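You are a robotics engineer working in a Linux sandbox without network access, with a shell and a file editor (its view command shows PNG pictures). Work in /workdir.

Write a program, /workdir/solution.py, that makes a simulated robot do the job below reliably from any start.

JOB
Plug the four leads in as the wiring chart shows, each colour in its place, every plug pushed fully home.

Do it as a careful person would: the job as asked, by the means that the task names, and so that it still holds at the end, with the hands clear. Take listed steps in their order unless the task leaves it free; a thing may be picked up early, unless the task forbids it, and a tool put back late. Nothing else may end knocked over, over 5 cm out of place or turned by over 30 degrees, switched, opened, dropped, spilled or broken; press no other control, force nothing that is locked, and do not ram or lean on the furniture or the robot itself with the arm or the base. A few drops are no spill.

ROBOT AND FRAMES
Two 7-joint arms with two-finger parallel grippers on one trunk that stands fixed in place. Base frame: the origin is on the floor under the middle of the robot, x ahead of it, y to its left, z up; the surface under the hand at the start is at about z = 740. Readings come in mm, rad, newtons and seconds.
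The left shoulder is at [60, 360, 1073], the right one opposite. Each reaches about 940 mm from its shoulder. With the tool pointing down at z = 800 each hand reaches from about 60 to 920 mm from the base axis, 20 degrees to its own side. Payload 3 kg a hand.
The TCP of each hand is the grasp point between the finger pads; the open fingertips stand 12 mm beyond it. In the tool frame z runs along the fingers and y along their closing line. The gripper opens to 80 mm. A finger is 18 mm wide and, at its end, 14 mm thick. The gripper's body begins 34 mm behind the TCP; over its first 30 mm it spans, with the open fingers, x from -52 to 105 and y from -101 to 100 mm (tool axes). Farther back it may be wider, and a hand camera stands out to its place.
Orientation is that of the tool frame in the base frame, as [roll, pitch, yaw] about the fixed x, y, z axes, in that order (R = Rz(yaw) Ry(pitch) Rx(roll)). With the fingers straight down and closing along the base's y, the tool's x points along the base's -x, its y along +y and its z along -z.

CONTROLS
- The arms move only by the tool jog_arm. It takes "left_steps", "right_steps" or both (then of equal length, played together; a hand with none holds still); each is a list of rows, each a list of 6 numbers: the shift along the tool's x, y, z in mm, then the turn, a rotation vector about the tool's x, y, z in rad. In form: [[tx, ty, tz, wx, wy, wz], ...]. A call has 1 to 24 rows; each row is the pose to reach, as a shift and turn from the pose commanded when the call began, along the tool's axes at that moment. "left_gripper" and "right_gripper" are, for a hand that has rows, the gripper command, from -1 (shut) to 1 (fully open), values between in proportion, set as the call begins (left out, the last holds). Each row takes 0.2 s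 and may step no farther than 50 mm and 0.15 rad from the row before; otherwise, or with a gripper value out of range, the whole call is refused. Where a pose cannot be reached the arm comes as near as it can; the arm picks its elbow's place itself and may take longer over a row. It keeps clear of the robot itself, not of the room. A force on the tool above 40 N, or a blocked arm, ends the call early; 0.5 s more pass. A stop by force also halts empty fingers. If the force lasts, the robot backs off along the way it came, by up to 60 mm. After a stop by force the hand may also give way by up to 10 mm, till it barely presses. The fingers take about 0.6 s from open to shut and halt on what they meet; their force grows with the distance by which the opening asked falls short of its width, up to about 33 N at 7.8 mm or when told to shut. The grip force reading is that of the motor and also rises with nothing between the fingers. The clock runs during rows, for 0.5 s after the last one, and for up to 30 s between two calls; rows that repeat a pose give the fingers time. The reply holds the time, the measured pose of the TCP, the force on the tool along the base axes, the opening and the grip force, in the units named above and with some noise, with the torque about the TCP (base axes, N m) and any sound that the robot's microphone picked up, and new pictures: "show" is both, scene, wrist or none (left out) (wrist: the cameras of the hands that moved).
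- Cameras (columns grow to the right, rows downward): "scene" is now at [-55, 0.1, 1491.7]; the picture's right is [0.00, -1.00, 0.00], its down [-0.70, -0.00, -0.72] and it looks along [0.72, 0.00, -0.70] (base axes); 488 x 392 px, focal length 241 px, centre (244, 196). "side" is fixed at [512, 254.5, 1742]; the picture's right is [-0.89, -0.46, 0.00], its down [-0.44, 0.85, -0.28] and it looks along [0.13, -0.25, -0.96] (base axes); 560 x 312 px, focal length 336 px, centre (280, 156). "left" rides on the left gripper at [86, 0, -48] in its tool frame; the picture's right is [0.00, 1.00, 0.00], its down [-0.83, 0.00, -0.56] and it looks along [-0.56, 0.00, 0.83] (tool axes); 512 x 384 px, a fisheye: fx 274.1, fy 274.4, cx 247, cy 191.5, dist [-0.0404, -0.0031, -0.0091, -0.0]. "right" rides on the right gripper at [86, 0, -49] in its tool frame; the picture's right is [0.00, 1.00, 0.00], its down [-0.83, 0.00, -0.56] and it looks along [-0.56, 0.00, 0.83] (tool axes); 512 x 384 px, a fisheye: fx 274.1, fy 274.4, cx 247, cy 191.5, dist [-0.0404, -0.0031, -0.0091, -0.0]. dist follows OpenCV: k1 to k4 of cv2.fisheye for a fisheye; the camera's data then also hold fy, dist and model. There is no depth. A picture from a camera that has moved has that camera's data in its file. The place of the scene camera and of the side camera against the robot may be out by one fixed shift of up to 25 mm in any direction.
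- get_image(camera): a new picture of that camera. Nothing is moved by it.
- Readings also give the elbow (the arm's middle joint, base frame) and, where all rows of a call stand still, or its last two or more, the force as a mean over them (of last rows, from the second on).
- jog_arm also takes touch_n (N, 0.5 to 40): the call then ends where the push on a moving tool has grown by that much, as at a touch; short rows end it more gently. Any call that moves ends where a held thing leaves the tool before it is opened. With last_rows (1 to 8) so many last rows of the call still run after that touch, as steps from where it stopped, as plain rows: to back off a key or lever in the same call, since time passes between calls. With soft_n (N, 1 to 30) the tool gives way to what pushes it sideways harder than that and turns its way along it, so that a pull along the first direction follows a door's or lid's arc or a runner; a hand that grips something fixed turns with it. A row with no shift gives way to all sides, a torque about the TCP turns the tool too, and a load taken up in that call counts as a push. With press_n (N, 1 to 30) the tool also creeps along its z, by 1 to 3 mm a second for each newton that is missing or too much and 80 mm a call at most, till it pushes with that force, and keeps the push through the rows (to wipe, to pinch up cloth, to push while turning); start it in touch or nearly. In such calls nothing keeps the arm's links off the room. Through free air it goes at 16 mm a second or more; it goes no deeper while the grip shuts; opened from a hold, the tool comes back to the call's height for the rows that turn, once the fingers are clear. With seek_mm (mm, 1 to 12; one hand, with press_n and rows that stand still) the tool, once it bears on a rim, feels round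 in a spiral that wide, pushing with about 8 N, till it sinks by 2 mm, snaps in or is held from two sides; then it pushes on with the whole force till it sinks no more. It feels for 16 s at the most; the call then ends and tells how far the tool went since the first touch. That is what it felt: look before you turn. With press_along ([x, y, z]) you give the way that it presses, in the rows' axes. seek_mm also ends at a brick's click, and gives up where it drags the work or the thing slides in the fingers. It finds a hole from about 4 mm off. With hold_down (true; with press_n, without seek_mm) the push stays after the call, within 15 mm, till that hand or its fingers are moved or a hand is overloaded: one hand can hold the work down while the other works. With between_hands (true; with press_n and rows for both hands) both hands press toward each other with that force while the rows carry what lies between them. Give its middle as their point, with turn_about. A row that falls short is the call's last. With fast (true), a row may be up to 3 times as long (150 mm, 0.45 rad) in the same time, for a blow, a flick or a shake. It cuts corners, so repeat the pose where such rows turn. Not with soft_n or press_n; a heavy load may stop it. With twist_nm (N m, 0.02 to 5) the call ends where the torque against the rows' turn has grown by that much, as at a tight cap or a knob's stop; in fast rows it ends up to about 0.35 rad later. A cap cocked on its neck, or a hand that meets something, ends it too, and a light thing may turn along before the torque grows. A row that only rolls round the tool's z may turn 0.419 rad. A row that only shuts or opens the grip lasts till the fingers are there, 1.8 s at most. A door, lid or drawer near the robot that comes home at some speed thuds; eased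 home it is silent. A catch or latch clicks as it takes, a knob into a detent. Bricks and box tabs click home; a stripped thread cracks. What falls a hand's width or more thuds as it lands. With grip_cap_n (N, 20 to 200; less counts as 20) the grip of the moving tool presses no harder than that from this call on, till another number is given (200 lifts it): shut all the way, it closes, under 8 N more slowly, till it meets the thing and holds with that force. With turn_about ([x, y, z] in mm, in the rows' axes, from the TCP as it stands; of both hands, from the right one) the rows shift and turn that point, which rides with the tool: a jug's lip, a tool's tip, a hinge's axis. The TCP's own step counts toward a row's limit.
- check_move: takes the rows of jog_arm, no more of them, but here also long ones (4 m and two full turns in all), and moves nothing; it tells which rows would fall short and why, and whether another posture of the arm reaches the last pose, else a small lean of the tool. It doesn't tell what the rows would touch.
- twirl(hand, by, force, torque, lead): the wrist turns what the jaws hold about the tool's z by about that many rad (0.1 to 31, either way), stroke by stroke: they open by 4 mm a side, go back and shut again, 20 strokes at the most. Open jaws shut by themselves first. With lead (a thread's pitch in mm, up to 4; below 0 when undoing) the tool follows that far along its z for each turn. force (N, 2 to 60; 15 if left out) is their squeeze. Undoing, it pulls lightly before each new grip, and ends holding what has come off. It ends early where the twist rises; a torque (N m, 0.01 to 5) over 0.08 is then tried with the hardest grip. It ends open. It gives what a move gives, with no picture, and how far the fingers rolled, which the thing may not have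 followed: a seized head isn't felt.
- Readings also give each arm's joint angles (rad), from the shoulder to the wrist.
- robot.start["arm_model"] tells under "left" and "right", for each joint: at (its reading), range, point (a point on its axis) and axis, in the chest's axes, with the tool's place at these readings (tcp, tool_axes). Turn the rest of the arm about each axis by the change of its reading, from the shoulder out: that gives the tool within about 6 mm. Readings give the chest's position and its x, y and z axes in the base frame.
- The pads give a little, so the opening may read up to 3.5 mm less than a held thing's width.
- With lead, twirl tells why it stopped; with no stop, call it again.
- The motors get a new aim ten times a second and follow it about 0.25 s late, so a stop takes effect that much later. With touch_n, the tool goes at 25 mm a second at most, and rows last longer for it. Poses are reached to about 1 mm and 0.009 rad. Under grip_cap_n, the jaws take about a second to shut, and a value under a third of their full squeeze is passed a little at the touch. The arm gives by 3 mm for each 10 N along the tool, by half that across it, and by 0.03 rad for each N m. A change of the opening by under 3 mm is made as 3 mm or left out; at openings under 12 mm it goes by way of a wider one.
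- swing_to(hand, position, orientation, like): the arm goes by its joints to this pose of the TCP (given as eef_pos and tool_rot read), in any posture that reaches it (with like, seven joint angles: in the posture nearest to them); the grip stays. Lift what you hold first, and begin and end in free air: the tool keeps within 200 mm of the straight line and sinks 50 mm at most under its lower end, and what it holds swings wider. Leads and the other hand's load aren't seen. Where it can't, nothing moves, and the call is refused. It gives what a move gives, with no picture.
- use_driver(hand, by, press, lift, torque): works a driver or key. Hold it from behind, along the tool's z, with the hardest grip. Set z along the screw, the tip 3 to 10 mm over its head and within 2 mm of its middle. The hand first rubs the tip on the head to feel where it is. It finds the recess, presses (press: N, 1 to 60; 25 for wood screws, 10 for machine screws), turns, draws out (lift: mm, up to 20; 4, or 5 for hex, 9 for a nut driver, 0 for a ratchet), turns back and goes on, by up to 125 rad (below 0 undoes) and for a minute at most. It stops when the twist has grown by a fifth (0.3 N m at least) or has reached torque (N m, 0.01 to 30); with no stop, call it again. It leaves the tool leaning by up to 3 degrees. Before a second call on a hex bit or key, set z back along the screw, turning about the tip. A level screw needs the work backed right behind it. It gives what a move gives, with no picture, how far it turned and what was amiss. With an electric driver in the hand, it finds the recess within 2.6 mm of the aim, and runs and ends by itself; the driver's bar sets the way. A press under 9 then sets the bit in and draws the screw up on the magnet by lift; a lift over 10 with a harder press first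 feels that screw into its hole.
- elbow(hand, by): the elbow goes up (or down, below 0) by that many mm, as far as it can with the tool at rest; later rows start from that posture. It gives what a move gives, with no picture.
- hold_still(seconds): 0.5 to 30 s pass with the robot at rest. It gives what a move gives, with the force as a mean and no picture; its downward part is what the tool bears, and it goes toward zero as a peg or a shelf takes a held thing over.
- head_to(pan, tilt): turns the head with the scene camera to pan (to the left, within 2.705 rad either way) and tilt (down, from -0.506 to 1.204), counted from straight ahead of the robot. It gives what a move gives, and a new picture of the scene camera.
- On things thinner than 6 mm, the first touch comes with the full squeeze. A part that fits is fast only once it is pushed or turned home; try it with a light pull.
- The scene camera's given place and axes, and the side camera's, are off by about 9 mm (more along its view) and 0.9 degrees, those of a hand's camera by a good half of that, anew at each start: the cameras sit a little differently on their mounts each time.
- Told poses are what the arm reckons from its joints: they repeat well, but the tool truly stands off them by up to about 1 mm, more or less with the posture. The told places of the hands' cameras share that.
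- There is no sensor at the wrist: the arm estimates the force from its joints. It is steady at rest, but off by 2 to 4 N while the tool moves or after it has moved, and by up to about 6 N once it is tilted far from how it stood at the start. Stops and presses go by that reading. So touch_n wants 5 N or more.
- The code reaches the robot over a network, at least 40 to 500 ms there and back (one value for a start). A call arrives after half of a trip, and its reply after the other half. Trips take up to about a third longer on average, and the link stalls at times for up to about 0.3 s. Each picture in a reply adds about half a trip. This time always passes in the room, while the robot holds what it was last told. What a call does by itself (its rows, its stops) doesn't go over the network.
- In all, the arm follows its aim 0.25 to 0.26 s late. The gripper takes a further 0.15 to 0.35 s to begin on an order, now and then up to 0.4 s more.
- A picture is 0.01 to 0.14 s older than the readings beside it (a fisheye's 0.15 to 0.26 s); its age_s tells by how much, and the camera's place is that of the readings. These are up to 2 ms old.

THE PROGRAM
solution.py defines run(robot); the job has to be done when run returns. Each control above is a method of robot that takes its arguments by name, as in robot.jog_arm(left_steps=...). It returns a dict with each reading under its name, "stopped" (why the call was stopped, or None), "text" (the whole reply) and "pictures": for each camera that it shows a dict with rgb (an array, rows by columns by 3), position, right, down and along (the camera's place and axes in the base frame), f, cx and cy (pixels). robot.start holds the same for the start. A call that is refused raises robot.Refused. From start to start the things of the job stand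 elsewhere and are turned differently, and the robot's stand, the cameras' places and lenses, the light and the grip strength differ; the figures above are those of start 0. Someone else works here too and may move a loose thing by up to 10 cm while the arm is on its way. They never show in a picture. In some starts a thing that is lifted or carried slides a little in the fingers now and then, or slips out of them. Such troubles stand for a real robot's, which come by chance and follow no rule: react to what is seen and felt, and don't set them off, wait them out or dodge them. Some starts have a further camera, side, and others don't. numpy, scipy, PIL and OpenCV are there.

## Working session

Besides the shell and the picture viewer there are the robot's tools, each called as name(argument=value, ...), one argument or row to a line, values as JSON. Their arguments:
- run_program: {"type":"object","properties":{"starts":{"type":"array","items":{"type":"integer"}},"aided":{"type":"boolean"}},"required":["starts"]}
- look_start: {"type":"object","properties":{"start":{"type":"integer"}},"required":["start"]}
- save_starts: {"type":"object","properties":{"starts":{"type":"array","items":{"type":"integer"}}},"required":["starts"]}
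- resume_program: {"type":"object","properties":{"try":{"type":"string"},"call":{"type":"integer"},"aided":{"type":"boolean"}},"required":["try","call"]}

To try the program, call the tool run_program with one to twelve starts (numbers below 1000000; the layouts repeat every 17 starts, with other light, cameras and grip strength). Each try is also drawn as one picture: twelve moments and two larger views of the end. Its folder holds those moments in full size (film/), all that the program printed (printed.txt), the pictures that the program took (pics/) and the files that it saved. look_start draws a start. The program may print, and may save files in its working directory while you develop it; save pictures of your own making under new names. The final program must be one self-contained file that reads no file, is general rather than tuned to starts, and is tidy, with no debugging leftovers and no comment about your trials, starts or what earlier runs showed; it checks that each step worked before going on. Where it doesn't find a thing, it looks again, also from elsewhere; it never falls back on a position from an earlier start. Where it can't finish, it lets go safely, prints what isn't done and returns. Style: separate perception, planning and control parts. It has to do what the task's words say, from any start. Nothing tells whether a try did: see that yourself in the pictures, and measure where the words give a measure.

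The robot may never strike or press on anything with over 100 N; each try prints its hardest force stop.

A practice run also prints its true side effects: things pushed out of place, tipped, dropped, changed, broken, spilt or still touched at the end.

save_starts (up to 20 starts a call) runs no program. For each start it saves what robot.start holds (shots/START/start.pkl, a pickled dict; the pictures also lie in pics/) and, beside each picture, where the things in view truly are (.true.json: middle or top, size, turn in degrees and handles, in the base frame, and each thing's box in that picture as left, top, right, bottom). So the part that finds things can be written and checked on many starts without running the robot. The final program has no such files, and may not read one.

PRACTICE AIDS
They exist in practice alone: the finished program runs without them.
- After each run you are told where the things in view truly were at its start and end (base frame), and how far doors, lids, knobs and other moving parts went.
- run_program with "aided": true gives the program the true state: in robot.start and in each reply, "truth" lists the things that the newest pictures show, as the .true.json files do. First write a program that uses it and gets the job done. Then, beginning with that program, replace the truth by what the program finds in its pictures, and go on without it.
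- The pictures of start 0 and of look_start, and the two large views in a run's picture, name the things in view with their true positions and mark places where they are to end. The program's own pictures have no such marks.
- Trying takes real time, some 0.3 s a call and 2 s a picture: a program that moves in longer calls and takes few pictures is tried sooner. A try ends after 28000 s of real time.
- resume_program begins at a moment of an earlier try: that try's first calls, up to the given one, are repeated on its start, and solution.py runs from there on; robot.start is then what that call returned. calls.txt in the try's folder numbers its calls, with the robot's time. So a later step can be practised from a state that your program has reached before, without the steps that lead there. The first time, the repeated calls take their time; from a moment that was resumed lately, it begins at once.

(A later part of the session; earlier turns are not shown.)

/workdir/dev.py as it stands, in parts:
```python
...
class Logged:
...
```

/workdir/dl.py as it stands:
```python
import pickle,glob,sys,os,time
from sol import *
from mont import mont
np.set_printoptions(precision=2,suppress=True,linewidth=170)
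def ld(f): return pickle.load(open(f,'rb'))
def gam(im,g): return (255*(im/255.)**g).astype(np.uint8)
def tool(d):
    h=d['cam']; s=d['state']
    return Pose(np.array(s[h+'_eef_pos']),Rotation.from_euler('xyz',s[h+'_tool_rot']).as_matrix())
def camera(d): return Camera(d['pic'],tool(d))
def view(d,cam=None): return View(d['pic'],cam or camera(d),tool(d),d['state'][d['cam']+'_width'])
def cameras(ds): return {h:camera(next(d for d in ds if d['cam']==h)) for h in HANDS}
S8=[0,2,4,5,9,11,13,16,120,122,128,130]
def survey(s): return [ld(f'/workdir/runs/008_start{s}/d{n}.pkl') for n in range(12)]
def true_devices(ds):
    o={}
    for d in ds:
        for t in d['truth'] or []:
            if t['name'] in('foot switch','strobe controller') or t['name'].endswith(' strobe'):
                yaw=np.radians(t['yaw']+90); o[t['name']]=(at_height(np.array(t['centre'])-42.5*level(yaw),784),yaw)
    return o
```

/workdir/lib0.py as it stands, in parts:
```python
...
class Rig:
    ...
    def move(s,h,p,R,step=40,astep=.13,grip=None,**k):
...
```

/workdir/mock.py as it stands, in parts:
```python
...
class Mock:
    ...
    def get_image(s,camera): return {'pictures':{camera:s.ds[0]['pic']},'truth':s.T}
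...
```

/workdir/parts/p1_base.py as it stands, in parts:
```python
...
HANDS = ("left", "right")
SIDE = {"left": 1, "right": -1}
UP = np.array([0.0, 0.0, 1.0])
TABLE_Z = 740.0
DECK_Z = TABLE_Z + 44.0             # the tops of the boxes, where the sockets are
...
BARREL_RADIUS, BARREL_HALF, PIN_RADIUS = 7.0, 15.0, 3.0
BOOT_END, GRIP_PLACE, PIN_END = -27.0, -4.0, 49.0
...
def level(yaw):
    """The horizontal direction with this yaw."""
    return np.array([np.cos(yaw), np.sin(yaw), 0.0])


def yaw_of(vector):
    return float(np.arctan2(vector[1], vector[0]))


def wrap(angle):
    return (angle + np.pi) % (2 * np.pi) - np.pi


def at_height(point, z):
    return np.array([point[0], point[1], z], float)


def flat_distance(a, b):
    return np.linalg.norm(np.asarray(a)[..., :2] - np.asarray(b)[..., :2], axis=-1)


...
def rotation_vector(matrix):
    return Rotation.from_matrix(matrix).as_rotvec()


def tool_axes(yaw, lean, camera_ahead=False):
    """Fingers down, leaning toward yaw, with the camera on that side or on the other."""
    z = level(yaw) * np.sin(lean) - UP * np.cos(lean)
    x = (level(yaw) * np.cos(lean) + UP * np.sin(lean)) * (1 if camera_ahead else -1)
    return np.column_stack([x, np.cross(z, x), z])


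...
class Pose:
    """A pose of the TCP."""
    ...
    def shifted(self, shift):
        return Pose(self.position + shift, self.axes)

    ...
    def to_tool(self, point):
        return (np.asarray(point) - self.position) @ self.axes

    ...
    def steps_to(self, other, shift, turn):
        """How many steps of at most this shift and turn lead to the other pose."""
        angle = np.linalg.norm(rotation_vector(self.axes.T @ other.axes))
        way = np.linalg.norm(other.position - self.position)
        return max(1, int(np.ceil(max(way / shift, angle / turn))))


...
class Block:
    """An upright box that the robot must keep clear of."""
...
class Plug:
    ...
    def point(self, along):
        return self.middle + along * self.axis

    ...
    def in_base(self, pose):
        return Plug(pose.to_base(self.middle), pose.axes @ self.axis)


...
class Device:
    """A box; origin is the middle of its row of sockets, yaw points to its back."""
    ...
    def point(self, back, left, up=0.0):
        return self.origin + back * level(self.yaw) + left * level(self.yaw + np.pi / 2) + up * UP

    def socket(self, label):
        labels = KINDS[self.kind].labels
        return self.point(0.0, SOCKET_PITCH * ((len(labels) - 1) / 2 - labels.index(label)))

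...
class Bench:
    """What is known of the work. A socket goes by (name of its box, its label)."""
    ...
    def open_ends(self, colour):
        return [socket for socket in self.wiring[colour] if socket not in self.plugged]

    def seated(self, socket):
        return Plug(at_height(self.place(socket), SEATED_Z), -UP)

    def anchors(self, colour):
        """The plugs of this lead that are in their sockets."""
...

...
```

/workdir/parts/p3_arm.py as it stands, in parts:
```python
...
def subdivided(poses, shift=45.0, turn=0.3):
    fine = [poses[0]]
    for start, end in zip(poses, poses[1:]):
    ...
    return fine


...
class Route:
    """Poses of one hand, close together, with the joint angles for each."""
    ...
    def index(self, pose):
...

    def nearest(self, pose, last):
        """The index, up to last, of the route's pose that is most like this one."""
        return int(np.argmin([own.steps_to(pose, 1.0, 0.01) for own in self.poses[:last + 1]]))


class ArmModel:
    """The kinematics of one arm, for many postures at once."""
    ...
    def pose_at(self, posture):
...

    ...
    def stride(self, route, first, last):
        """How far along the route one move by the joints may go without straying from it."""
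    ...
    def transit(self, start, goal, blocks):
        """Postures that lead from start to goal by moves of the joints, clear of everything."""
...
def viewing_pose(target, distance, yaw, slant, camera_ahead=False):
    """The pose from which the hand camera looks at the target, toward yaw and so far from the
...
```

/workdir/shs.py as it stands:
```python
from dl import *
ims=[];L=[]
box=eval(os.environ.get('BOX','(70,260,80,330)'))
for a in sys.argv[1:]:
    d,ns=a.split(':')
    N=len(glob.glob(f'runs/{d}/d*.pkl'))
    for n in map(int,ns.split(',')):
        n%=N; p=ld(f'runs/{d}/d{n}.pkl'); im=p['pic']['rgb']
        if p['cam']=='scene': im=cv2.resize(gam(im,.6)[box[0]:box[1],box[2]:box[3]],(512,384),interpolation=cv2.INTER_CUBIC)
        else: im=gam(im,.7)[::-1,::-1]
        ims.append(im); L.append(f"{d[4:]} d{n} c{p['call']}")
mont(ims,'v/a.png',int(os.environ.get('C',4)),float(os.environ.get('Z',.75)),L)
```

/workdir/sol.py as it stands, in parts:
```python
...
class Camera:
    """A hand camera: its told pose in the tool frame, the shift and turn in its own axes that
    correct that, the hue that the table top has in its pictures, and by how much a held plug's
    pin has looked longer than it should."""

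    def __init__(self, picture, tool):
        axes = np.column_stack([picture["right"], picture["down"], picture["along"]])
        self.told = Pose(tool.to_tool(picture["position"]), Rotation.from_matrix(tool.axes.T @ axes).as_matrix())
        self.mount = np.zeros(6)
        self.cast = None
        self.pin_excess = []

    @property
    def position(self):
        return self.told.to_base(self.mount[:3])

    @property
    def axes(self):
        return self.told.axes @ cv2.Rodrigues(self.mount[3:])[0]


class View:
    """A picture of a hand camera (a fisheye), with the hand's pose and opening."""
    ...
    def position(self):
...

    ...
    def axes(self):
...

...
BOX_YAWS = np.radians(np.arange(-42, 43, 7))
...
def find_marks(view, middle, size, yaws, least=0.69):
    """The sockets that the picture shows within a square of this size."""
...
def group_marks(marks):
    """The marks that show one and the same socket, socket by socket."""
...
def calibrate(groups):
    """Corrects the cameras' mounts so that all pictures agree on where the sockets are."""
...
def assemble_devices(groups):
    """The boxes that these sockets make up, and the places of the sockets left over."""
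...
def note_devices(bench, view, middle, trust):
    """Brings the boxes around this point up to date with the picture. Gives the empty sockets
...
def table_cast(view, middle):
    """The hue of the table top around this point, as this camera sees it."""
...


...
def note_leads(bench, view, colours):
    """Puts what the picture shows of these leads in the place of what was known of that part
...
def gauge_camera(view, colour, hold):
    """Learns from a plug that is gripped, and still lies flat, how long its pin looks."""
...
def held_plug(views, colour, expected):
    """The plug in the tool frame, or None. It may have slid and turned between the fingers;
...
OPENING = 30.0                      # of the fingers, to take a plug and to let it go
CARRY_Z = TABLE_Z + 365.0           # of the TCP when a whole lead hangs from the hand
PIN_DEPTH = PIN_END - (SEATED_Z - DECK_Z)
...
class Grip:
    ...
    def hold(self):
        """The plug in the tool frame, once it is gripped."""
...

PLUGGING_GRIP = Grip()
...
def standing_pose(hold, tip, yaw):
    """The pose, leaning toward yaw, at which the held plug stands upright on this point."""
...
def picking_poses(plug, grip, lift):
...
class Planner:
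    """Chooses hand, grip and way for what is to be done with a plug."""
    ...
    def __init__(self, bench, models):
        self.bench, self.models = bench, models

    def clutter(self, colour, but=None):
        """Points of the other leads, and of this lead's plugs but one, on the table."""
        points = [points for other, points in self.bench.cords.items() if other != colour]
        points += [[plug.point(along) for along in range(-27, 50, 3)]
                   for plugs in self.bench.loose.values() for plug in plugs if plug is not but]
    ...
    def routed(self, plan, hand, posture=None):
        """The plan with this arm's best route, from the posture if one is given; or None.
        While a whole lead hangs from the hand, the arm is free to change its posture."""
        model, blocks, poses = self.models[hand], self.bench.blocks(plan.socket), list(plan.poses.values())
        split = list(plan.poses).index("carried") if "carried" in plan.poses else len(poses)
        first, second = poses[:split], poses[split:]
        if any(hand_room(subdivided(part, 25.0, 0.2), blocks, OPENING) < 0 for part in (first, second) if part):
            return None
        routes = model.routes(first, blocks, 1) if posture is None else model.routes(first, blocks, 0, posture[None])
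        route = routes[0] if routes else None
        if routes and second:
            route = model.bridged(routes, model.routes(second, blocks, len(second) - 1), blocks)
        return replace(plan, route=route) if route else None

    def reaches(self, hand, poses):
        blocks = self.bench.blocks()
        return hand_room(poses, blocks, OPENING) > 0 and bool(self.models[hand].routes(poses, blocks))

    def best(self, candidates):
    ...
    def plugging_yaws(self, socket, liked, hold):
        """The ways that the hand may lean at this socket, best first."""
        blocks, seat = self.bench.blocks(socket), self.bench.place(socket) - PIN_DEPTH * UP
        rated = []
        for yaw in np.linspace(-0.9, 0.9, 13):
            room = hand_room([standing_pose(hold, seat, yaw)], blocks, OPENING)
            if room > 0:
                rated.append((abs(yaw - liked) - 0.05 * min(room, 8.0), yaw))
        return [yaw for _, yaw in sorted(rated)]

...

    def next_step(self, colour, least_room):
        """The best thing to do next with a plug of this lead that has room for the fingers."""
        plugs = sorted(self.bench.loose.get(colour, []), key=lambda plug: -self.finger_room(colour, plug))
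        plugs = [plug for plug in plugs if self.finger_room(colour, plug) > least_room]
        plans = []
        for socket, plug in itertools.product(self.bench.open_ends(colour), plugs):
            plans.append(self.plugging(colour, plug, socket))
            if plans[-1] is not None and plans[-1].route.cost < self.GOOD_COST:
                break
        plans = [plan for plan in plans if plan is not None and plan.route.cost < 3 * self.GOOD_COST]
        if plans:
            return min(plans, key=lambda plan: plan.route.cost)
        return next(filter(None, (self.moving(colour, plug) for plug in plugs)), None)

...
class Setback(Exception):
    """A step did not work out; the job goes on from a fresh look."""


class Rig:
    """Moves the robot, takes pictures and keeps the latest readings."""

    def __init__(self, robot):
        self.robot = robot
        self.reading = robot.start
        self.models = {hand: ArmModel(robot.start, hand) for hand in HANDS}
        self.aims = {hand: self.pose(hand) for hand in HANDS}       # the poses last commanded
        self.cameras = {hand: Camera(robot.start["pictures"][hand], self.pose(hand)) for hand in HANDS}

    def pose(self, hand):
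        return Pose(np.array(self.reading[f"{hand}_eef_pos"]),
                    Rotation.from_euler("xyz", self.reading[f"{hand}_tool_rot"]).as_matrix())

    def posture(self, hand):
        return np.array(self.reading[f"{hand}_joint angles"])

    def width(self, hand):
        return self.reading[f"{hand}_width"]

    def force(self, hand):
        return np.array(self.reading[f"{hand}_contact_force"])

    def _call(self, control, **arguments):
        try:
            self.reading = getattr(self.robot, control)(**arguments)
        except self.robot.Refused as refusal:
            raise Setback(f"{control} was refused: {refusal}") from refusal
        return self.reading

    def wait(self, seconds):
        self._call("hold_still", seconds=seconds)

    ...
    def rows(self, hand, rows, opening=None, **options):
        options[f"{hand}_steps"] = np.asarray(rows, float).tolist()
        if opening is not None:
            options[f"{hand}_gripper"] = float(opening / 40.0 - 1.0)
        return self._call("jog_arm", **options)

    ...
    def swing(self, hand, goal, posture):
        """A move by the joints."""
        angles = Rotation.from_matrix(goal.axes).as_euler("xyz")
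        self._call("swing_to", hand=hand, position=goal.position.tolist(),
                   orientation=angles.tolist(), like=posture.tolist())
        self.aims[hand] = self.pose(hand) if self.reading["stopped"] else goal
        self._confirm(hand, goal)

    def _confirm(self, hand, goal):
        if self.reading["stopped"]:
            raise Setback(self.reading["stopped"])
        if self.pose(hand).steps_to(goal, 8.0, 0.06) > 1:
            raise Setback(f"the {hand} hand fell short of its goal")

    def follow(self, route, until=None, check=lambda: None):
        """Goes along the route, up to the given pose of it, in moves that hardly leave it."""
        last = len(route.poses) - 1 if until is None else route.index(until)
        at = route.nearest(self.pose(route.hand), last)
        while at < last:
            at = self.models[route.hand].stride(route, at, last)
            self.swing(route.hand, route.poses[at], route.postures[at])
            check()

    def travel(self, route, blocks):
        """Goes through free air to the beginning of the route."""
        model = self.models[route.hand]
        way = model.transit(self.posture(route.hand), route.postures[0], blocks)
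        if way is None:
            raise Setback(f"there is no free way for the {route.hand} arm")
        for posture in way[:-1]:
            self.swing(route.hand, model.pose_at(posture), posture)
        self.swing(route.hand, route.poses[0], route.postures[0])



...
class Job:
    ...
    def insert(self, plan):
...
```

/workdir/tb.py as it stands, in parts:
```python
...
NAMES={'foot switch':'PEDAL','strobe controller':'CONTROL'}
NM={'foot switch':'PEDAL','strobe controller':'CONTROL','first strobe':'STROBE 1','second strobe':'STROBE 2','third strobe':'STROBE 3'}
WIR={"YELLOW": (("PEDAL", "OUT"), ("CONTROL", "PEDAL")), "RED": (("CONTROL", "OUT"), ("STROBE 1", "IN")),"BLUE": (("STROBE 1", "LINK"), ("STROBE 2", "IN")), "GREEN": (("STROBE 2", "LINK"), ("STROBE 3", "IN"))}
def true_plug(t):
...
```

```bash
cd /workdir && cat > parts/p5_rig.py <<'EOF'


# ======================================================================================
# Control
# ======================================================================================

class Setback(Exception):
    """A step did not work out; the job goes on from a fresh look."""


class Refusal(Setback):
    """The robot refused a call and did not move."""


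class Rig:
    """Moves the robot, takes pictures and keeps the latest readings."""
    GIVE = 0.4                      # mm by which the tool stays behind its aim for each newton

    def __init__(self, robot):
        self.robot = robot
        self.reading = robot.start
        self.models = {hand: ArmModel(robot.start, hand) for hand in HANDS}
        self.aims = {hand: self.pose(hand) for hand in HANDS}       # the poses last commanded
        self.cameras = {hand: Camera(robot.start["pictures"][hand], self.pose(hand)) for hand in HANDS}

    def pose(self, hand):
        return Pose(np.array(self.reading[f"{hand}_eef_pos"]),
                    Rotation.from_euler("xyz", self.reading[f"{hand}_tool_rot"]).as_matrix())

    def posture(self, hand):
        return np.array(self.reading[f"{hand}_joint angles"])

    def width(self, hand):
        return self.reading[f"{hand}_width"]

    def force(self, hand):
        return np.array(self.reading[f"{hand}_contact_force"])

    def _call(self, control, **arguments):
        try:
            self.reading = getattr(self.robot, control)(**arguments)
        except self.robot.Refused as refusal:
            raise Refusal(f"{control} was refused: {refusal}") from refusal
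        return self.reading

    def _rows(self, hand, rows, **options):
        return self._call("jog_arm", **{f"{hand}_steps": np.asarray(rows, float).tolist()}, **options)

    def wait(self, seconds):
        self._call("hold_still", seconds=seconds)

    def look(self, hand):
        picture = self.robot.get_image(camera=hand)["pictures"][hand]
        return View(picture, self.cameras[hand], self.pose(hand), self.width(hand))

    def grip(self, hand, opening):
        if abs(self.width(hand) - opening) > 2.0:
            self._rows(hand, np.zeros((1, 6)), **{f"{hand}_gripper": float(opening / 40.0 - 1.0)})

    def line(self, hand, goal, step=20.0, **options):
        """A straight move in steps of at most so many mm, as far as it gets."""
        here = self.aims[hand]
        count = min(here.steps_to(goal, step, 0.12), max(24, here.steps_to(goal, 48.0, 0.14)))
        whole = np.r_[here.to_tool(goal.position), rotation_vector(here.axes.T @ goal.axes)]
        reply = self._rows(hand, np.outer(np.arange(1, count + 1) / count, whole), **options)
        self.aims[hand] = self.pose(hand) if reply["stopped"] else goal
        return reply

    def press(self, hand, rows, force, along, **options):
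        """Plays the rows while the tool presses along this direction of its own."""
        reply = self._rows(hand, rows, press_n=force, press_along=along.tolist(), **options)
        pose = self.pose(hand)
        self.aims[hand] = pose if reply["stopped"] else pose.shifted(self.GIVE * force * pose.axes @ along)
        return reply

    def jog(self, hand, goal, step=20.0):
        """A straight move through free air."""
        if not self.line(hand, goal, step)["stopped"] and self.pose(hand).steps_to(goal, 3.5, 0.03) > 1:
            self.aims[hand] = self.pose(hand)
            self.line(hand, goal, step)
        self._confirm(hand, goal)

    def swing(self, hand, goal, posture):
        """A move by the joints."""
        angles = Rotation.from_matrix(goal.axes).as_euler("xyz")
        self._call("swing_to", hand=hand, position=goal.position.tolist(),
                   orientation=angles.tolist(), like=posture.tolist())
        self.aims[hand] = self.pose(hand) if self.reading["stopped"] else goal
        self._confirm(hand, goal)

    def _confirm(self, hand, goal):
        if self.reading["stopped"]:
            raise Setback(self.reading["stopped"])
        if self.pose(hand).steps_to(goal, 8.0, 0.06) > 1:
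            self.aims[hand] = self.pose(hand)
            raise Setback(f"the {hand} hand fell short of its goal")

    def follow(self, route, until):
        """Goes along the route, up to the given pose of it, in moves that hardly leave it."""
        hand, last = route.hand, route.index(until)
        at = route.nearest(self.pose(hand), last)
        while at < last:
            end = self.models[hand].stride(route, at, last)
            try:
                self.swing(hand, route.poses[end], route.postures[end])
            except Refusal:
                for pose in route.poses[at + 1:end + 1]:
                    self.jog(hand, pose)
            at = end

    def travel(self, route, blocks):
        """Goes through free air to the beginning of the route."""
        hand, model = route.hand, self.models[route.hand]
        way = model.transit(self.posture(hand), route.postures[0], blocks)
        if way is None and self.pose(hand).position[2] < CARRY_Z - 50.0:
            self.jog(hand, self.pose(hand).shifted(100.0 * UP - 30.0 * level(0.0)))
            way = model.transit(self.posture(hand), route.postures[0], blocks)
        if way is None:
            raise Setback(f"there is no free way for the {hand} arm")
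        for posture in way[:-1]:
            self.swing(hand, model.pose_at(posture), posture)
        self.swing(hand, route.poses[0], route.postures[0])
EOF
cat > parts/p6_scout.py <<'EOF'


class Scout:
    """Takes the hand cameras around and keeps the bench up to date with what they see."""
    UNSURVEYED = [Block(np.array([950.0, 0.0, TABLE_Z]), (250.0, 600.0, 120.0)),
                  Block(np.array([1080.0, 0.0, TABLE_Z]), (170.0, 600.0, 290.0))]
    # Views of the left hand, mirrored for the right: x, y, distance, yaw, slant, camera ahead.
    SURVEY = ((620, 300, 380, 0.0, 0.2, False), (740, 290, 320, 0.3, 0.5, False), (700, 200, 300, 0.0, 0.0, True),
              (720, 80, 300, -0.8, 0.7, False), (620, 50, 380, 0.0, 0.2, False))

    def __init__(self, rig, bench):
        self.rig, self.bench = rig, bench
        self.parked = set()

    def blocks(self):
        return self.bench.blocks() if self.bench.devices else self.UNSURVEYED

    def route_to(self, hand, pose):
        """The arm's best posture for this pose, as a route; or None."""
        if hand_room([pose], self.blocks(), 80.0) < 10.0:
            return None
        return min(self.rig.models[hand].routes([pose], self.blocks()), default=None,
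                   key=lambda route: route.cost + 0.5 * np.linalg.norm(route.postures[0] - self.rig.posture(hand)))

    def park(self, hand):
        if hand not in self.parked:
            pose = Pose(np.array([330.0, SIDE[hand] * 520.0, TABLE_Z + 340.0]), tool_axes(0.0, 0.0))
            self.rig.travel(self.route_to(hand, pose), self.blocks())
            self.parked.add(hand)

    def begin(self, route):
        """Brings a hand to the beginning of its route, with the other one out of the way."""
        self.park(HANDS[route.hand == "left"])
        self.parked.discard(route.hand)
        self.rig.travel(route, self.blocks())

    def view_from(self, pose, hands=HANDS):
        """A picture from this pose by whichever hand gets there best, or None."""
        routes = [route for hand in hands if (route := self.route_to(hand, pose))]
        if not routes:
            return None
        route = min(routes, key=lambda route: route.cost + 3.0 * (route.hand in self.parked))
        self.begin(route)
        self.rig.grip(route.hand, 80.0)
        return self.rig.look(route.hand)

    def survey(self):
        views, marks = [], []
        for hand in HANDS[::-1]:
            for x, y, distance, yaw, slant, ahead in self.SURVEY:
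                target = np.array([x, SIDE[hand] * y, DECK_Z])
                view = self.view_from(viewing_pose(target, distance, SIDE[hand] * yaw, slant, ahead), [hand])
                if view.camera.cast is None:
                    view.camera.cast = table_cast(view, target - 60.0 * level(0.0))
                views.append(view)
                marks += find_marks(view, np.array([770.0, target[1], 0.0]), 640.0, BOX_YAWS)
        groups = group_marks(marks)
        calibrate(groups)
        devices, spare = assemble_devices(groups)
        strobes = sorted([d for d in devices if d.kind == "STROBE"], key=lambda d: -d.origin[1])
        for device in devices:
            device.name = device.kind
        for i, device in enumerate(strobes):
            device.name = f"STROBE {i + 1}"
        self.bench.devices = {device.name: device for device in devices}
        self.bench.wiring = {"YELLOW": (("PEDAL", "OUT"), ("CONTROL", "PEDAL")), "RED": (("CONTROL", "OUT"), ("STROBE 1", "IN")),
                             "BLUE": (("STROBE 1", "LINK"), ("STROBE 2", "IN")), "GREEN": (("STROBE 2", "LINK"), ("STROBE 3", "IN"))}
        for view in sorted(views, key=lambda view: -view.axes[2, 2]):
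            self.note(view)

    def note(self, view):
        note_leads(self.bench, view, self.bench.unfinished())

    def search(self, colour):
        """Looks for the loose plugs of a lead: where they are likely, then all over the table."""
        bench = self.bench
        likely = [anchor.point(0.0) - 100.0 * level(0.0) for anchor in bench.anchors(colour)]
        likely += [np.median(bench.cords[colour], 0)] if len(bench.cords.get(colour, ())) else []
        origins = np.array([device.origin for device in bench.devices.values()])
        everywhere = [np.array([np.median(origins[:, 0]) - 200.0, y, 0.0])
                      for y in np.linspace(origins[:, 1].max(), origins[:, 1].min(), 4)]
        for target, yaw in [*itertools.product(likely, (0.0, 0.7, -0.7)), *itertools.product(everywhere, (0.0,))]:
            view = self.view_from(viewing_pose(at_height(target, TABLE_Z), 300.0, yaw, 0.4))
            if view is not None:
                self.note(view)
                if len(bench.loose[colour]) >= len(bench.open_ends(colour)):
                    return
EOF
cat > parts/p7_job.py <<'EOF'


class Handler:
    """Carries out one plan: takes the plug up and plugs it in, or lays it elsewhere."""
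    PUSH = 27.0                     # N

    def __init__(self, rig, scout, planner, plan):
        self.rig, self.scout, self.planner, self.bench = rig, scout, planner, planner.bench
        self.plan, self.hand, self.colour = plan, plan.hand, plan.colour
        self.hold = plan.grip.hold()

    def run(self):
        self.aim()
        try:
            self.pick()
            self.carry()
            if self.plan.socket:
                self.plug_in()
            else:
                self.set_down(self.plan.poses["rest"])
        except Setback:
            self.put_back()
            raise

    def holds_plug(self):
        return 2 * BARREL_RADIUS - 3.0 < self.rig.width(self.hand) < 2 * BARREL_RADIUS + 1.0

    def aim(self):
        """Brings the hand over the plug and fits the plan to how it lies now."""
        rig, plan = self.rig, self.plan
        self.scout.begin(plan.route)
        rig.grip(self.hand, 60.0)
        view = rig.look(self.hand)
        note_devices(self.bench, view, plan.plug.middle, 0.0)
        self.scout.note(view)
        near = [plug for plug in self.bench.loose[self.colour]
                if flat_distance(plug.middle, plan.plug.middle) < 25.0 and plug is not plan.plug]
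        if not near:
            raise Setback(f"the {self.colour} plug is not where it was")
        self.plan = self.planner.refitted(plan, near[0], rig.posture(self.hand))
        if self.plan is None:
            raise Setback(f"the {self.colour} plug lies otherwise than was thought")

    def pick(self):
        rig, hand, poses = self.rig, self.hand, self.plan.poses
        rig.grip(hand, OPENING)
        rig.jog(hand, poses["above"])
        rig.look(hand)
        self.touch_down(poses["grip"])
        rig.look(hand)
        rig.grip(hand, 0.0)
        self.bench.loose[self.colour] = []
        if not self.holds_plug():
            raise Setback(f"the fingers missed the {self.colour} plug")
        view = rig.look(hand)
        if self.plan.grip == PLUGGING_GRIP and not self.bench.anchors(self.colour):
            gauge_camera(view, self.colour, self.hold)
        rig.jog(hand, poses["lifted"])

    def touch_down(self, pose):
        """Lowers the hand to this pose, at which the fingers touch the table."""
        self.rig.jog(self.hand, pose.shifted(20.0 * UP))
        self.rig.line(self.hand, pose.shifted(-5.0 * UP), step=2.5, touch_n=6.0)

    def carry(self):
        for name, pose in self.plan.poses.items():
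            if name in ("raised", "carried", "landed", "sight", "over"):
                self.rig.follow(self.plan.route, pose)
                if name == "carried":
                    self.rig.wait(1.5)          # for the hanging end to swing less
                if not self.holds_plug():
                    raise Setback(f"the {self.colour} plug has slipped from the fingers")
        self.bench.cords[self.colour] = np.zeros((0, 3))

    def set_down(self, pose):
        self.touch_down(pose)
        self.rig.grip(self.hand, OPENING)
        self.rig.jog(self.hand, pose.shifted(50.0 * UP))

    def put_back(self):
        """After a setback: lays a plug that is still held where it came from, and withdraws."""
        rig, plan = self.rig, self.plan
        if self.holds_plug():
            rig.follow(plan.route.reversed(), plan.poses["above"])
            self.set_down(plan.poses["grip"])
        else:
            rig.grip(self.hand, OPENING)
            self.withdraw()

    def withdraw(self):
        here = self.rig.pose(self.hand)
        self.rig.jog(self.hand, here.shifted(-70.0 * here.axes[:, 2]))

    def sight(self):
        """Finds, from three places, how the plug sits in the fingers and where the socket is."""
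        rig, plan = self.rig, self.plan
        views, seen = [], False
        for side in (0.0, 35.0, -35.0):
            rig.jog(self.hand, plan.poses["sight"].shifted(side * plan.poses["sight"].axes[:, 1]))
            views.append(rig.look(self.hand))
            sightings = note_devices(self.bench, views[-1], self.bench.place(plan.socket), 0.25)
            seen |= any(name == plan.socket[0] for name, _ in sightings)
        self.hold = held_plug(views, self.colour, plan.grip.hold())
        if self.hold is None:
            raise Setback(f"the {self.colour} plug does not sit well in the fingers")
        if not seen:
            raise Setback(f"{plan.socket[0]} is not where it was")

    def depth(self):
        """How far the tip of the held plug is below the top of the boxes."""
        return DECK_Z - self.hold.in_base(self.rig.pose(self.hand)).point(PIN_END)[2]

    def enter(self, yaw):
        """Brings the tip of the pin into the socket."""
        rig, hand = self.rig, self.hand
        for back in (0.0, 5.0, -5.0):
            place = self.bench.place(self.plan.socket) + back * level(yaw)
            rig.jog(hand, standing_pose(self.hold, place + 20.0 * UP, yaw))
            rig.jog(hand, standing_pose(self.hold, place + 6.0 * UP, yaw))
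            rig.line(hand, standing_pose(self.hold, place - 12.0 * UP, yaw), step=2.0, touch_n=12.0)
            if self.depth() < 6.0:
                rig.press(hand, np.zeros((1, 6)), 12.0, self.hold.axis, seek_mm=7.0)
            if self.depth() > 6.0:
                return
            rig.jog(hand, rig.pose(hand).shifted(15.0 * UP))
        raise Setback(f"the {self.colour} plug does not find its socket")

    def push_home(self):
        """Pushes, and rocks the plug if it binds. Tells whether it was heard to snap in."""
        rig, hand = self.rig, self.hand
        rocking = np.outer(0.12 * np.sin(np.linspace(0.0, 2 * np.pi, 25)[1:]), np.eye(6)[4])
        for _ in range(3):
            seat = rig.aims[hand].position - (PIN_DEPTH + 9.0 - self.depth()) * UP
            seat[2] += rig.pose(hand).position[2] - rig.aims[hand].position[2]
            if "snap" in rig.line(hand, Pose(seat, rig.aims[hand].axes), step=2.0, touch_n=self.PUSH + 1.0)["text"]:
                return True
            pivot = self.hold.point(PIN_END - self.depth() / 2)
            if "snap" in rig.press(hand, rocking, self.PUSH, self.hold.axis, turn_about=pivot.tolist())["text"]:
                return True
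        return False

    def plug_in(self):
        self.sight()
        yaws = self.planner.plugging_yaws(self.plan.socket, yaw_of(self.plan.poses["seat"].axes[:, 2]), self.hold)
        if not yaws:
            raise Setback(f"the hand has no room at {' '.join(self.plan.socket)}")
        self.enter(yaws[0])
        home = self.push_home()
        self.rig.grip(self.hand, OPENING)
        self.bench.plugged.add(self.plan.socket)
        self.withdraw()
        self.rig.look(self.hand)
        if not home:
            print("not home")


class Job:
    """Goes on with the best step that is open, until all plugs are in."""
    MOST_STEPS = 30

    def __init__(self, robot):
        self.rig = Rig(robot)
        self.bench = Bench()
        self.scout = Scout(self.rig, self.bench)
        self.planner = Planner(self.bench, self.rig.models)

    def choose(self):
        for daring in (0.0, 0.5, 1.0):
            for colour in self.planner.order():
                if not self.bench.loose[colour]:
                    self.scout.search(colour)
                plan = self.planner.next_step(colour, daring)
                if plan is not None:
                    return plan
        return None

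    def step(self):
        plan = self.choose()
        if plan is None:
            for colour in self.bench.unfinished():
                self.scout.search(colour)
            raise Setback("no plug can be taken")
        Handler(self.rig, self.scout, self.planner, plan).run()

    def run(self):
        self.scout.survey()
        for _ in range(self.MOST_STEPS):
            if not self.bench.unfinished():
                break
            try:
                self.step()
            except Setback as setback:
                print(f"Setback: {setback}")
        for hand in HANDS:
            self.scout.park(hand)


def run(robot):
    Job(robot).run()
EOF
rm parts/p6_job.py
python3 - <<'EOF'
import re
p='/workdir/parts/p1_base.py'; s=open(p).read()
s=s.replace('''    def seated(self, socket):''','''    def unfinished(self):
        return [colour for colour in self.wiring if self.open_ends(colour)]

    def seated(self, socket):''')
open(p,'w').write(s)
p='/workdir/parts/p3_arm.py'; s=open(p).read()
s=s.replace('''    def nearest(self, pose, last):''','''    def reversed(self):
        return Route(self.hand, self.poses[::-1], self.postures[::-1], self.cost)

    def nearest(self, pose, last):''')
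open(p,'w').write(s)
p='/workdir/parts/p4_plan.py'; s=open(p).read()
s=s.replace('''        self.bench, self.models = bench, models
''','''        self.bench, self.models = bench, models
        self.daring = 0.0           # from 0 to 1: how much of the usual gaps may be given up

    def hand_room(self, poses, socket=None):
        return hand_room(poses, self.bench.blocks(socket), OPENING) + 4.0 * self.daring
''')
s=s.replace("if any(hand_room(subdivided(part, 25.0, 0.2), blocks, OPENING) < 0 for part","if any(self.hand_room(subdivided(part, 25.0, 0.2), plan.socket) < 0 for part")
s=s.replace('''        blocks = self.bench.blocks()
        return hand_room(poses, blocks, OPENING) > 0 and bool(self.models[hand].routes(poses, blocks))
''','''        return self.hand_room(poses) > 0 and bool(self.models[hand].routes(poses, self.bench.blocks()))
''')
s=s.replace('''        blocks, seat = self.bench.blocks(socket), self.bench.place(socket) - PIN_DEPTH * UP
        rated = []
        for yaw in np.linspace(-0.9, 0.9, 13):
            room = hand_room([standing_pose(hold, seat, yaw)], blocks, OPENING)
''','''        seat, rated = self.bench.place(socket) - PIN_DEPTH * UP, []
        for yaw in np.linspace(-0.9, 0.9, 13):
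            room = self.hand_room([standing_pose(hold, seat, yaw)], socket)
''')
s=s.replace('''    def reaches(self, hand, poses):''','''    def refitted(self, plan, plug, posture):
        """The plan for the plug as it has been seen from close by, or None."""
        lift = plan.poses["lifted"].position[2] - plan.poses["grip"].position[2]
        poses = plan.poses | picking_poses(plug, plan.grip, lift) | {"look": plan.poses["look"]}
        return self.routed(replace(plan, plug=plug, poses=poses), plan.hand, posture)

    def reaches(self, hand, poses):''')
s=s.replace('''    def next_step(self, colour, least_room):
        """The best thing to do next with a plug of this lead that has room for the fingers."""
''','''    def order(self):
        """The unfinished leads: first those begun, then those with a clear table before their sockets."""
        def urgency(colour):
            front = np.mean([self.bench.place(end) for end in self.bench.wiring[colour]], 0) - 140.0 * level(0.0)
            points = [points for other, points in self.bench.cords.items() if other != colour]
            return len(self.bench.open_ends(colour)), (flat_distance(np.vstack([np.zeros(3), *points]), front) < 130.0).sum()
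        return sorted(self.bench.unfinished(), key=urgency)

    def next_step(self, colour, daring):
        """The best thing to do next with a plug of this lead that has room for the fingers."""
        self.daring, least_room = daring, 3.0 - 14.0 * daring
''')
open(p,'w').write(s)
EOF
cat > drv.py <<'EOF'
"""aided driver: the real program with diagnostics from the truth"""
import sys,time
sys.path.insert(0,'/workdir')
import sol
from sol import *
from dev import Logged
from tb import NM,NAMES,WIR,true_plug
L=None
def plugs(c): return [t for t in L.truth or [] if t['name']==c.lower()+' plug']
def near(c,p):
    T=plugs(c)
    return min(T,key=lambda t:np.linalg.norm(t['centre']-p)) if T else None
def true_socket(sock):
    for t in L.truth or []:
        if NM.get(t['name'])==sock[0]:
            y=np.radians(t['yaw']+90); return Device(NAMES.get(t['name'],'STROBE'),at_height(np.array(t['centre'])-42.5*level(y),784),y).socket(sock[1])
def tag(): return f'[c{L.n} d{L.npic-1}]'
def r1(v): return np.round(v,1)
H=sol.Handler
class DevHandler(H):
    def aim(s):
        p=s.plan; ref=s.bench.anchors(s.colour)
        print(tag(),s.colour,p.socket or ('move',p.grip.lean,p.grip.camera_ahead,(p.poses['rest'].position-(ref[0].middle if ref else 0))[:2].round()),p.hand,'cost %.1f'%p.route.cost,'yaw %.2f'%yaw_of(list(p.poses.values())[-1].axes[:,2]),'daring',s.planner.daring,'t',L.last['time'])
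        H.aim(s); p=s.plan.plug; t=near(s.colour,p.middle)
        if t:
            q=true_plug(t); d=np.array(t['centre'])-p.point(11)
            print('   aim',tag(),'err along %.1f across %.1f up %.1f yaw %.0f tilt %d'%(d@p.axis,d@np.cross(UP,p.axis),d[2],np.degrees(wrap(2*(yaw_of(q.axis)-yaw_of(p.axis)))/2),t['tilt']),*(['rel',(p.middle-ref[0].middle)[:2].round(),'dir %.0f'%np.degrees(yaw_of(p.axis))] if ref else []))
    def sight(s):
        try: H.sight(s)
        finally:
            if L.truth:
                t=near(s.colour,s.rig.pose(s.hand).position); pose=s.rig.pose(s.hand); ts=true_socket(s.plan.socket)
                if s.hold is not None and t:
                    print('   sight',tag(),'theta %.1f'%np.degrees(np.arctan2(s.hold.axis[0],s.hold.axis[2])),'true tilt',t['tilt'],'centre err',r1(pose.to_tool(t['centre'])-s.hold.point(11)),'socket err',None if ts is None else r1((s.bench.place(s.plan.socket)-ts)[:2]),'w',s.rig.width(s.hand))
    def push_home(s):
        n=L.n; d=s.depth(); r=H.push_home(s)
        print('   push',tag(),'from %.1f'%d,'to %.1f'%s.depth(),'calls',L.n-n,r,s.rig.force(s.hand)); return r
    def enter(s,yaw):
        n=L.n; H.enter(s,yaw); print('   enter calls',L.n-n,'yaw %.2f'%yaw)
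    def plug_in(s):
        H.plug_in(s); t=near(s.colour,s.bench.place(s.plan.socket))
        if t: print('   end',tag(),t['centre'],t['tilt'])
sol.Handler=DevHandler
class DevJob(sol.Job):
    def step(s):
        try: sol.Job.step(s)
        except Setback: print(tag(),end=' '); raise
def run(robot):
    global L
    L=Logged(robot); j=DevJob(L); j.run(); print('DONE',len(j.bench.plugged),'t',L.last['time'],'calls',L.n,'pics',L.npic)
    L.get_image(camera='scene')
EOF
cat > use_drv.sh <<'EOF'
cd /workdir && python3 build.py && printf 'import sys\nsys.path.insert(0,"/workdir")\nfrom drv import run\n' > solution.py && python3 -c "import drv"
EOF
sed -i 's/r.start\[.pictures.\]={h:ds\[0\]\[.pic.\] for h in HANDS}; j=Job(r)/r.start["pictures"]={h:ds[0]["pic"] for h in HANDS}; j=Job(r)/' tb.py; bash use_drv.sh && cat t_plan.py
```

```text
from tb import *
for s in map(int,sys.argv[1:]):
    j=job_for(s); b=j.bench; P=Planner(b,j.rig.models); print(s)
    for c in ('GREEN','BLUE','YELLOW','RED'):
        for k in range(5):
            if not b.open_ends(c): break
            t=time.time(); p=P.next_step(c,2)
            if p is None: print('   NONE',c,[round(P.finger_room(c,q)) for q in b.loose[c]],'t %.1f'%(time.time()-t)); break
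            last=list(p.poses.values())[-1]
            print('  ',c,p.socket or p.grip,p.hand,'cost %.1f'%p.route.cost,'yaw %.2f'%yaw_of(last.axes[:,2]),last.position[:2].round(),'t %.1f'%(time.time()-t))
            b.cords[c]=np.zeros((0,3))
            if p.socket:
                b.plugged.add(p.socket); pl=b.place(p.socket)
                if 'landed' in p.poses:
                    d=unit(at_height(p.poses['landed'].position-pl,0)); b.loose[c]=[Plug(at_height(pl+100*d,747),d)]
                else: b.loose[c]=[]
            else: b.loose[c]=[p.grip.hold().in_base(p.poses['rest'])]
```

run_program(
  starts=[0,5],
  aided=true,
)

```text
start 0: the program ran to its end; ended at 5511 s after 3854 calls; force stops 0; side effects: none; picture: runs/016_start0/film.png
truly, at the start (base frame, mm): yellow lead middle [558.0, 45.0, 743.0]; yellow plug middle [658.0, 97.0, 747.0], turned -94.0 degrees; yellow plug middle [649.0, -23.0, 747.0], turned -94.0 degrees; red lead middle [585.0, -362.0, 743.0]; red plug middle [672.0, -290.0, 747.0], turned -82.0 degrees; red plug middle [688.0, -409.0, 747.0], turned -82.0 degrees; blue lead middle [593.0, 311.0, 743.0]; blue plug middle [706.0, 320.0, 747.0], turned -117.0 degrees; blue plug middle [651.0, 214.0, 747.0], turned -117.0 degrees; green lead middle [552.0, -101.0, 743.0]; green plug middle [662.0, -76.0, 747.0], turned -109.0 degrees; green plug middle [623.0, -189.0, 747.0], turned -109.0 degrees; second strobe middle [859.0, -212.0, 799.0], turned -86.0 degrees; first strobe middle [841.0, -26.0, 799.0], turned -101.0 degrees; strobe controller middle [864.0, 167.0, 762.0], turned -98.0 degrees; third strobe middle [861.0, -399.0, 799.0], turned -98.0 degrees
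truly, at the end (base frame, mm): yellow lead middle [891.0, 334.0, 820.0]; yellow plug middle [870.0, 325.0, 792.0], turned 80.0 degrees; yellow plug middle [814.0, 285.0, 761.0], turned 126.0 degrees; red lead middle [799.0, 188.0, 797.0]; red plug middle [770.0, 99.0, 747.0], turned -17.0 degrees; red plug middle [816.0, 134.0, 792.0], turned 103.0 degrees; blue lead middle [793.0, 8.0, 816.0]; blue plug middle [792.0, -57.0, 793.0], turned 89.0 degrees; blue plug middle [721.0, -34.0, 748.0], turned 141.0 degrees; green lead middle [854.0, -300.0, 817.0]; green plug middle [825.0, -354.0, 792.0], turned -163.0 degrees; green plug middle [820.0, -255.0, 792.0], turned 97.0 degrees
 13.3]
   end [c129 d32] [816.0, 134.0, 792.0] 1
[c180 d49] GREEN ('STROBE 2', 'LINK') right cost 1.5 yaw 0.15 daring 0.0 t 263.0
   aim [c184 d50] err along 1.0 across 0.2 up 0.0 yaw 0 tilt 90
   sight [c209 d56] theta 46.1 true tilt 1 centre err [ 0.2 -0.9  0.2] socket err [-0.4  1. ] w 13.0
   enter calls 3 yaw 0.15
   push [c213 d56] from 10.6 to 30.0 calls 1 True [-2.8  0.2 17.7]
   end [c216 d57] [820.0, -255.0, 792.0] 1
[c220 d58] GREEN ('move', -0.7853981633974483, False, array([-238.,   24.])) right cost 0.2 yaw -0.89 daring 0.0 t 314.9
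   aim [c224 d59] err along 1.5 across -0.1 up 1.0 yaw 15 tilt 81 rel [-51. -45.] dir 168
[c242 d63] GREEN ('STROBE 3', 'IN') right cost 0.6 yaw 0.15 daring 0.0 t 341.8
   aim [c245 d64] err along 0.5 across 0.5 up 0.0 yaw -16 tilt 87 rel [-217.   15.] dir 160
   sight [c264 d70] theta 43.7 true tilt 2 centre err [ 0.7 -0.8 -0.1] socket err [-1.   0.2] w 13.4
   enter calls 3 yaw 0.15
   push [c268 d70] from 10.2 to 30.0 calls 1 True [ 1.9  0.8 14.4]
   end [c271 d71] [825.0, -354.0, 792.0] 1
[c303 d82] BLUE ('STROBE 1', 'LINK') left cost 2.0 yaw -0.15 daring 0.0 t 425.1
   aim [c308 d83] err along -0.5 across 2.7 up 0.0 yaw 0 tilt 90
   sight [c331 d89] theta 49.9 true tilt 6 centre err [1.6 0.6 2. ] socket err [1.8 0.8] w 13.2
   enter calls 3 yaw -0.15
   push [c335 d89] from 8.5 to 25.4 calls 1 True [ 1.7 -1.8 -3.9]
   end [c338 d90] [792.0, -57.0, 793.0] 1
[c480 d145] Setback: no plug can be taken
[c612 d196] Setback: no plug can be taken
[c723 d239] Setback: no plug can be taken
[c853 d291] Setback: no plug can be taken
[c1035 d364] Setback: no plug can be taken
[c1224 d438] Setback: no plug can be taken
[c1383 d500] Setback: no plug can be taken
[c1522 d553] Setback: no plug can be taken
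[c1630 d596] Setback: no plug can be taken
[c1737 d638] Setback: no plug can be taken
[c1892 d700] Setback: no plug can be taken
[c2005 d743] Setback: no plug can be taken
[c2159 d805] Setback: no plug can be taken
[c2349 d879] Setback: no plug can be taken
[c2544 d954] Setback: no plug can be taken
[c2702 d1016] Setback: no plug can be taken
[c2842 d1070] Setback: no plug can be taken
[c2955 d1113] Setback: no plug can be taken
[c3089 d1165] Setback: no plug can be taken
[c3250 d1227] Setback: no plug can be taken
[c3417 d1291] Setback: no plug can be taken
[c3552 d1344] Setback: no plug can be taken
[c3741 d1418] Setback: no plug can be taken
[c3851 d1460] Setback: no plug can be taken
DONE 5 t 5510.8 calls 3853 pics 1461

start 5: the program ran to its end; ended at 3301 s after 2600 calls; force stops 0; side effects: none; picture: runs/016_start5/film.png
truly, at the start (base frame, mm): yellow lead middle [445.0, 171.0, 743.0]; yellow plug middle [531.0, 245.0, 747.0], turned -81.0 degrees; yellow plug middle [549.0, 126.0, 747.0], turned -81.0 degrees; red lead middle [526.0, -301.0, 743.0]; red plug middle [623.0, -243.0, 747.0], turned -91.0 degrees; red plug middle [620.0, -363.0, 747.0], turned -91.0 degrees; blue lead middle [479.0, 380.0, 743.0]; blue plug middle [575.0, 439.0, 747.0], turned -91.0 degrees; blue plug middle [574.0, 319.0, 747.0], turned -91.0 degrees; green lead middle [508.0, -14.0, 743.0]; green plug middle [621.0, -28.0, 747.0], turned -129.0 degrees; green plug middle [545.0, -121.0, 747.0], turned -129.0 degrees; second strobe middle [778.0, -96.0, 799.0], turned -91.0 degrees; third strobe middle [752.0, -283.0, 799.0], turned -91.0 degrees; first strobe middle [751.0, 72.0, 799.0], turned -89.0 degrees; strobe controller middle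 [744.0, 272.0, 762.0], turned -85.0 degrees
truly, at the end (base frame, mm): yellow lead middle [760.0, 442.0, 823.0]; yellow plug middle [736.0, 421.0, 792.0], turned 61.0 degrees; yellow plug middle [674.0, 409.0, 762.0], turned 115.0 degrees; red lead middle [686.0, 289.0, 816.0]; red plug middle [705.0, 229.0, 792.0], turned 102.0 degrees; red plug middle [647.0, 224.0, 748.0], turned 160.0 degrees; blue lead middle [700.0, -31.0, 801.0]; blue plug middle [708.0, 32.0, 792.0], turned 83.0 degrees; blue plug middle [657.0, 42.0, 747.0], turned -156.0 degrees; green lead middle [715.0, -195.0, 806.0]; green plug middle [705.0, -235.0, 792.0], turned -77.0 degrees; green plug middle [735.0, -135.0, 792.0], turned 103.0 degrees
) left cost 4.0 yaw -0.15 daring 0.0 t 173.2
[c120 d30] Setback: the YELLOW plug lies otherwise than was thought
[c130 d34] YELLOW ('PEDAL', 'OUT') left cost 3.5 yaw -0.45 daring 0.0 t 195.2
   aim [c134 d35] err along 3.2 across -1.1 up 0.0 yaw 0 tilt 90
   sight [c156 d41] theta 46.8 true tilt 1 centre err [-0.1 -0.5  1.3] socket err [-0.7  0.5] w 13.0
   enter calls 3 yaw -0.45
   push [c160 d41] from 10.7 to 29.4 calls 1 True [-4.1 -0.2 15.7]
   end [c163 d42] [736.0, 421.0, 792.0] 1
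[c179 d49] RED ('CONTROL', 'OUT') right cost 1.4 yaw 0.15 daring 0.0 t 258.0
   aim [c186 d50] err along 0.9 across -0.1 up 0.0 yaw 0 tilt 90
   sight [c209 d56] theta 46.3 true tilt 0 centre err [0.3 0.2 0.3] socket err [-1.2  0.3] w 13.0
   enter calls 3 yaw 0.15
   push [c213 d56] from 9.9 to 29.1 calls 1 True [-2.6 -2.8 18. ]
   end [c216 d57] [705.0, 229.0, 792.0] 1
[c259 d74] GREEN ('move', -0.7853981633974483, False, array([-247.,   11.])) right cost 0.1 yaw -0.04 daring 0.0 t 370.3
[c263 d75] Setback: the GREEN plug lies otherwise than was thought
[c263 d75] GREEN ('STROBE 3', 'IN') right cost 0.4 yaw 0.15 daring 0.0 t 376.7
   aim [c265 d76] err along -19.4 across 0.9 up 13.0 yaw 21 tilt 61 rel [-56. -38.] dir 9
   sight [c283 d82] theta 27.5 true tilt 152 centre err [  2.4   0.6 -19.7] socket err [-0.2 -0.8] w 13.3
   enter calls 3 yaw 0.15
   push [c292 d82] from 12.0 to 32.7 calls 6 False [-2.1 -1.1 25.4]
not home
   end [c295 d83] [705.0, -235.0, 792.0] 84
[c399 d132] Setback: no plug can be taken
[c498 d179] Setback: no plug can be taken
[c598 d226] Setback: no plug can be taken
[c692 d271] Setback: no plug can be taken
[c792 d318] Setback: no plug can be taken
[c891 d365] Setback: no plug can be taken
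[c995 d414] Setback: no plug can be taken
[c1090 d459] Setback: no plug can be taken
[c1183 d503] Setback: no plug can be taken
[c1282 d550] Setback: no plug can be taken
[c1382 d597] Setback: no plug can be taken
[c1482 d644] Setback: no plug can be taken
[c1583 d692] Setback: no plug can be taken
[c1688 d741] Setback: no plug can be taken
[c1793 d790] Setback: no plug can be taken
[c1893 d837] Setback: no plug can be taken
[c1992 d884] Setback: no plug can be taken
[c2090 d931] Setback: no plug can be taken
[c2195 d980] Setback: no plug can be taken
[c2290 d1025] Setback: no plug can be taken
[c2392 d1073] Setback: no plug can be taken
[c2497 d1122] Setback: no plug can be taken
[c2597 d1169] Setback: no plug can be taken
DONE 5 t 3300.8 calls 2599 pics 1170
```

```bash
cd /workdir && ls runs | tail -4; head -22 runs/016_start0/printed.txt; echo; head -18 runs/016_start5/printed.txt; du -sh runs; df -h . | tail -1
```

```text
014_start9
015_start5
016_start0
016_start5
[c30 d9] YELLOW ('PEDAL', 'OUT') left cost 1.0 yaw -0.15 daring 0.0 t 53.4
   aim [c34 d10] err along -1.2 across 2.0 up 0.0 yaw -0 tilt 90
   sight [c57 d16] theta 44.6 true tilt 0 centre err [1.7 1.7 0.7] socket err [ 1.4 -0.7] w 13.2
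   enter calls 3 yaw -0.15
   push [c61 d16] from 9.4 to 28.7 calls 1 True [-5.  -2.2 12.8]
   end [c64 d17] [870.0, 325.0, 792.0] 1
[c83 d24] RED ('CONTROL', 'OUT') right cost 3.6 yaw 0.15 daring 0.0 t 130.0
   aim [c87 d25] err along 0.4 across -0.7 up 0.0 yaw -0 tilt 90
   sight [c121 d31] theta 56.7 true tilt 7 centre err [-1.9 -1.   2.1] socket err [-1.3 -0.2] w 13.0
   enter calls 4 yaw 0.15
   push [c126 d31] from 20.3 to 31.3 calls 1 True [-4.5 -4.4 13.3]
   end [c129 d32] [816.0, 134.0, 792.0] 1
[c180 d49] GREEN ('STROBE 2', 'LINK') right cost 1.5 yaw 0.15 daring 0.0 t 263.0
   aim [c184 d50] err along 1.0 across 0.2 up 0.0 yaw 0 tilt 90
   sight [c209 d56] theta 46.1 true tilt 1 centre err [ 0.2 -0.9  0.2] socket err [-0.4  1. ] w 13.0
   enter calls 3 yaw 0.15
   push [c213 d56] from 10.6 to 30.0 calls 1 True [-2.8  0.2 17.7]
   end [c216 d57] [820.0, -255.0, 792.0] 1
[c220 d58] GREEN ('move', -0.7853981633974483, False, array([-238.,   24.])) right cost 0.2 yaw -0.89 daring 0.0 t 314.9
   aim [c224 d59] err along 1.5 across -0.1 up 1.0 yaw 15 tilt 81 rel [-51. -45.] dir 168
[c242 d63] GREEN ('STROBE 3', 'IN') right cost 0.6 yaw 0.15 daring 0.0 t 341.8
   aim [c245 d64] err along 0.5 across 0.5 up 0.0 yaw -16 tilt 87 rel [-217.   15.] dir 160

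[c30 d9] GREEN ('STROBE 2', 'LINK') right cost 1.5 yaw 0.15 daring 0.0 t 51.5
   aim [c36 d10] err along 0.8 across 0.8 up 0.0 yaw 1 tilt 90
   sight [c60 d16] theta 48.8 true tilt 3 centre err [ 0.7 -0.   1.1] socket err [-0.4 -0.1] w 13.3
   enter calls 3 yaw 0.15
   push [c64 d16] from 10.4 to 29.0 calls 1 True [-2.6 -1.1 25.8]
   end [c67 d17] [734.0, -135.0, 792.0] 1
[c75 d20] BLUE ('STROBE 1', 'LINK') left cost 3.2 yaw -0.15 daring 0.0 t 116.3
   aim [c81 d21] err along 2.4 across 0.0 up 0.0 yaw -0 tilt 90
   sight [c105 d27] theta 45.8 true tilt 1 centre err [ 0.2 -0.2  0.2] socket err [-1.6  1.5] w 13.0
   enter calls 3 yaw -0.15
   push [c109 d27] from 10.7 to 29.5 calls 1 True [-2.7  3.  18.3]
   end [c112 d28] [708.0, 32.0, 792.0] 1
[c116 d29] YELLOW ('PEDAL', 'OUT') left cost 4.0 yaw -0.15 daring 0.0 t 173.2
[c120 d30] Setback: the YELLOW plug lies otherwise than was thought
[c130 d34] YELLOW ('PEDAL', 'OUT') left cost 3.5 yaw -0.45 daring 0.0 t 195.2
   aim [c134 d35] err along 3.2 across -1.1 up 0.0 yaw 0 tilt 90
   sight [c156 d41] theta 46.8 true tilt 1 centre err [-0.1 -0.5  1.3] socket err [-0.7  0.5] w 13.0
   enter calls 3 yaw -0.45
2.8G	runs
/dev/vda        252G  4.4G   77G   6% /
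```

```bash
cd /workdir && python3 shs.py 016_start0:14,15,16,17,18,19,32,33,57,58,59,61 && echo ok
```

```text
ok
```

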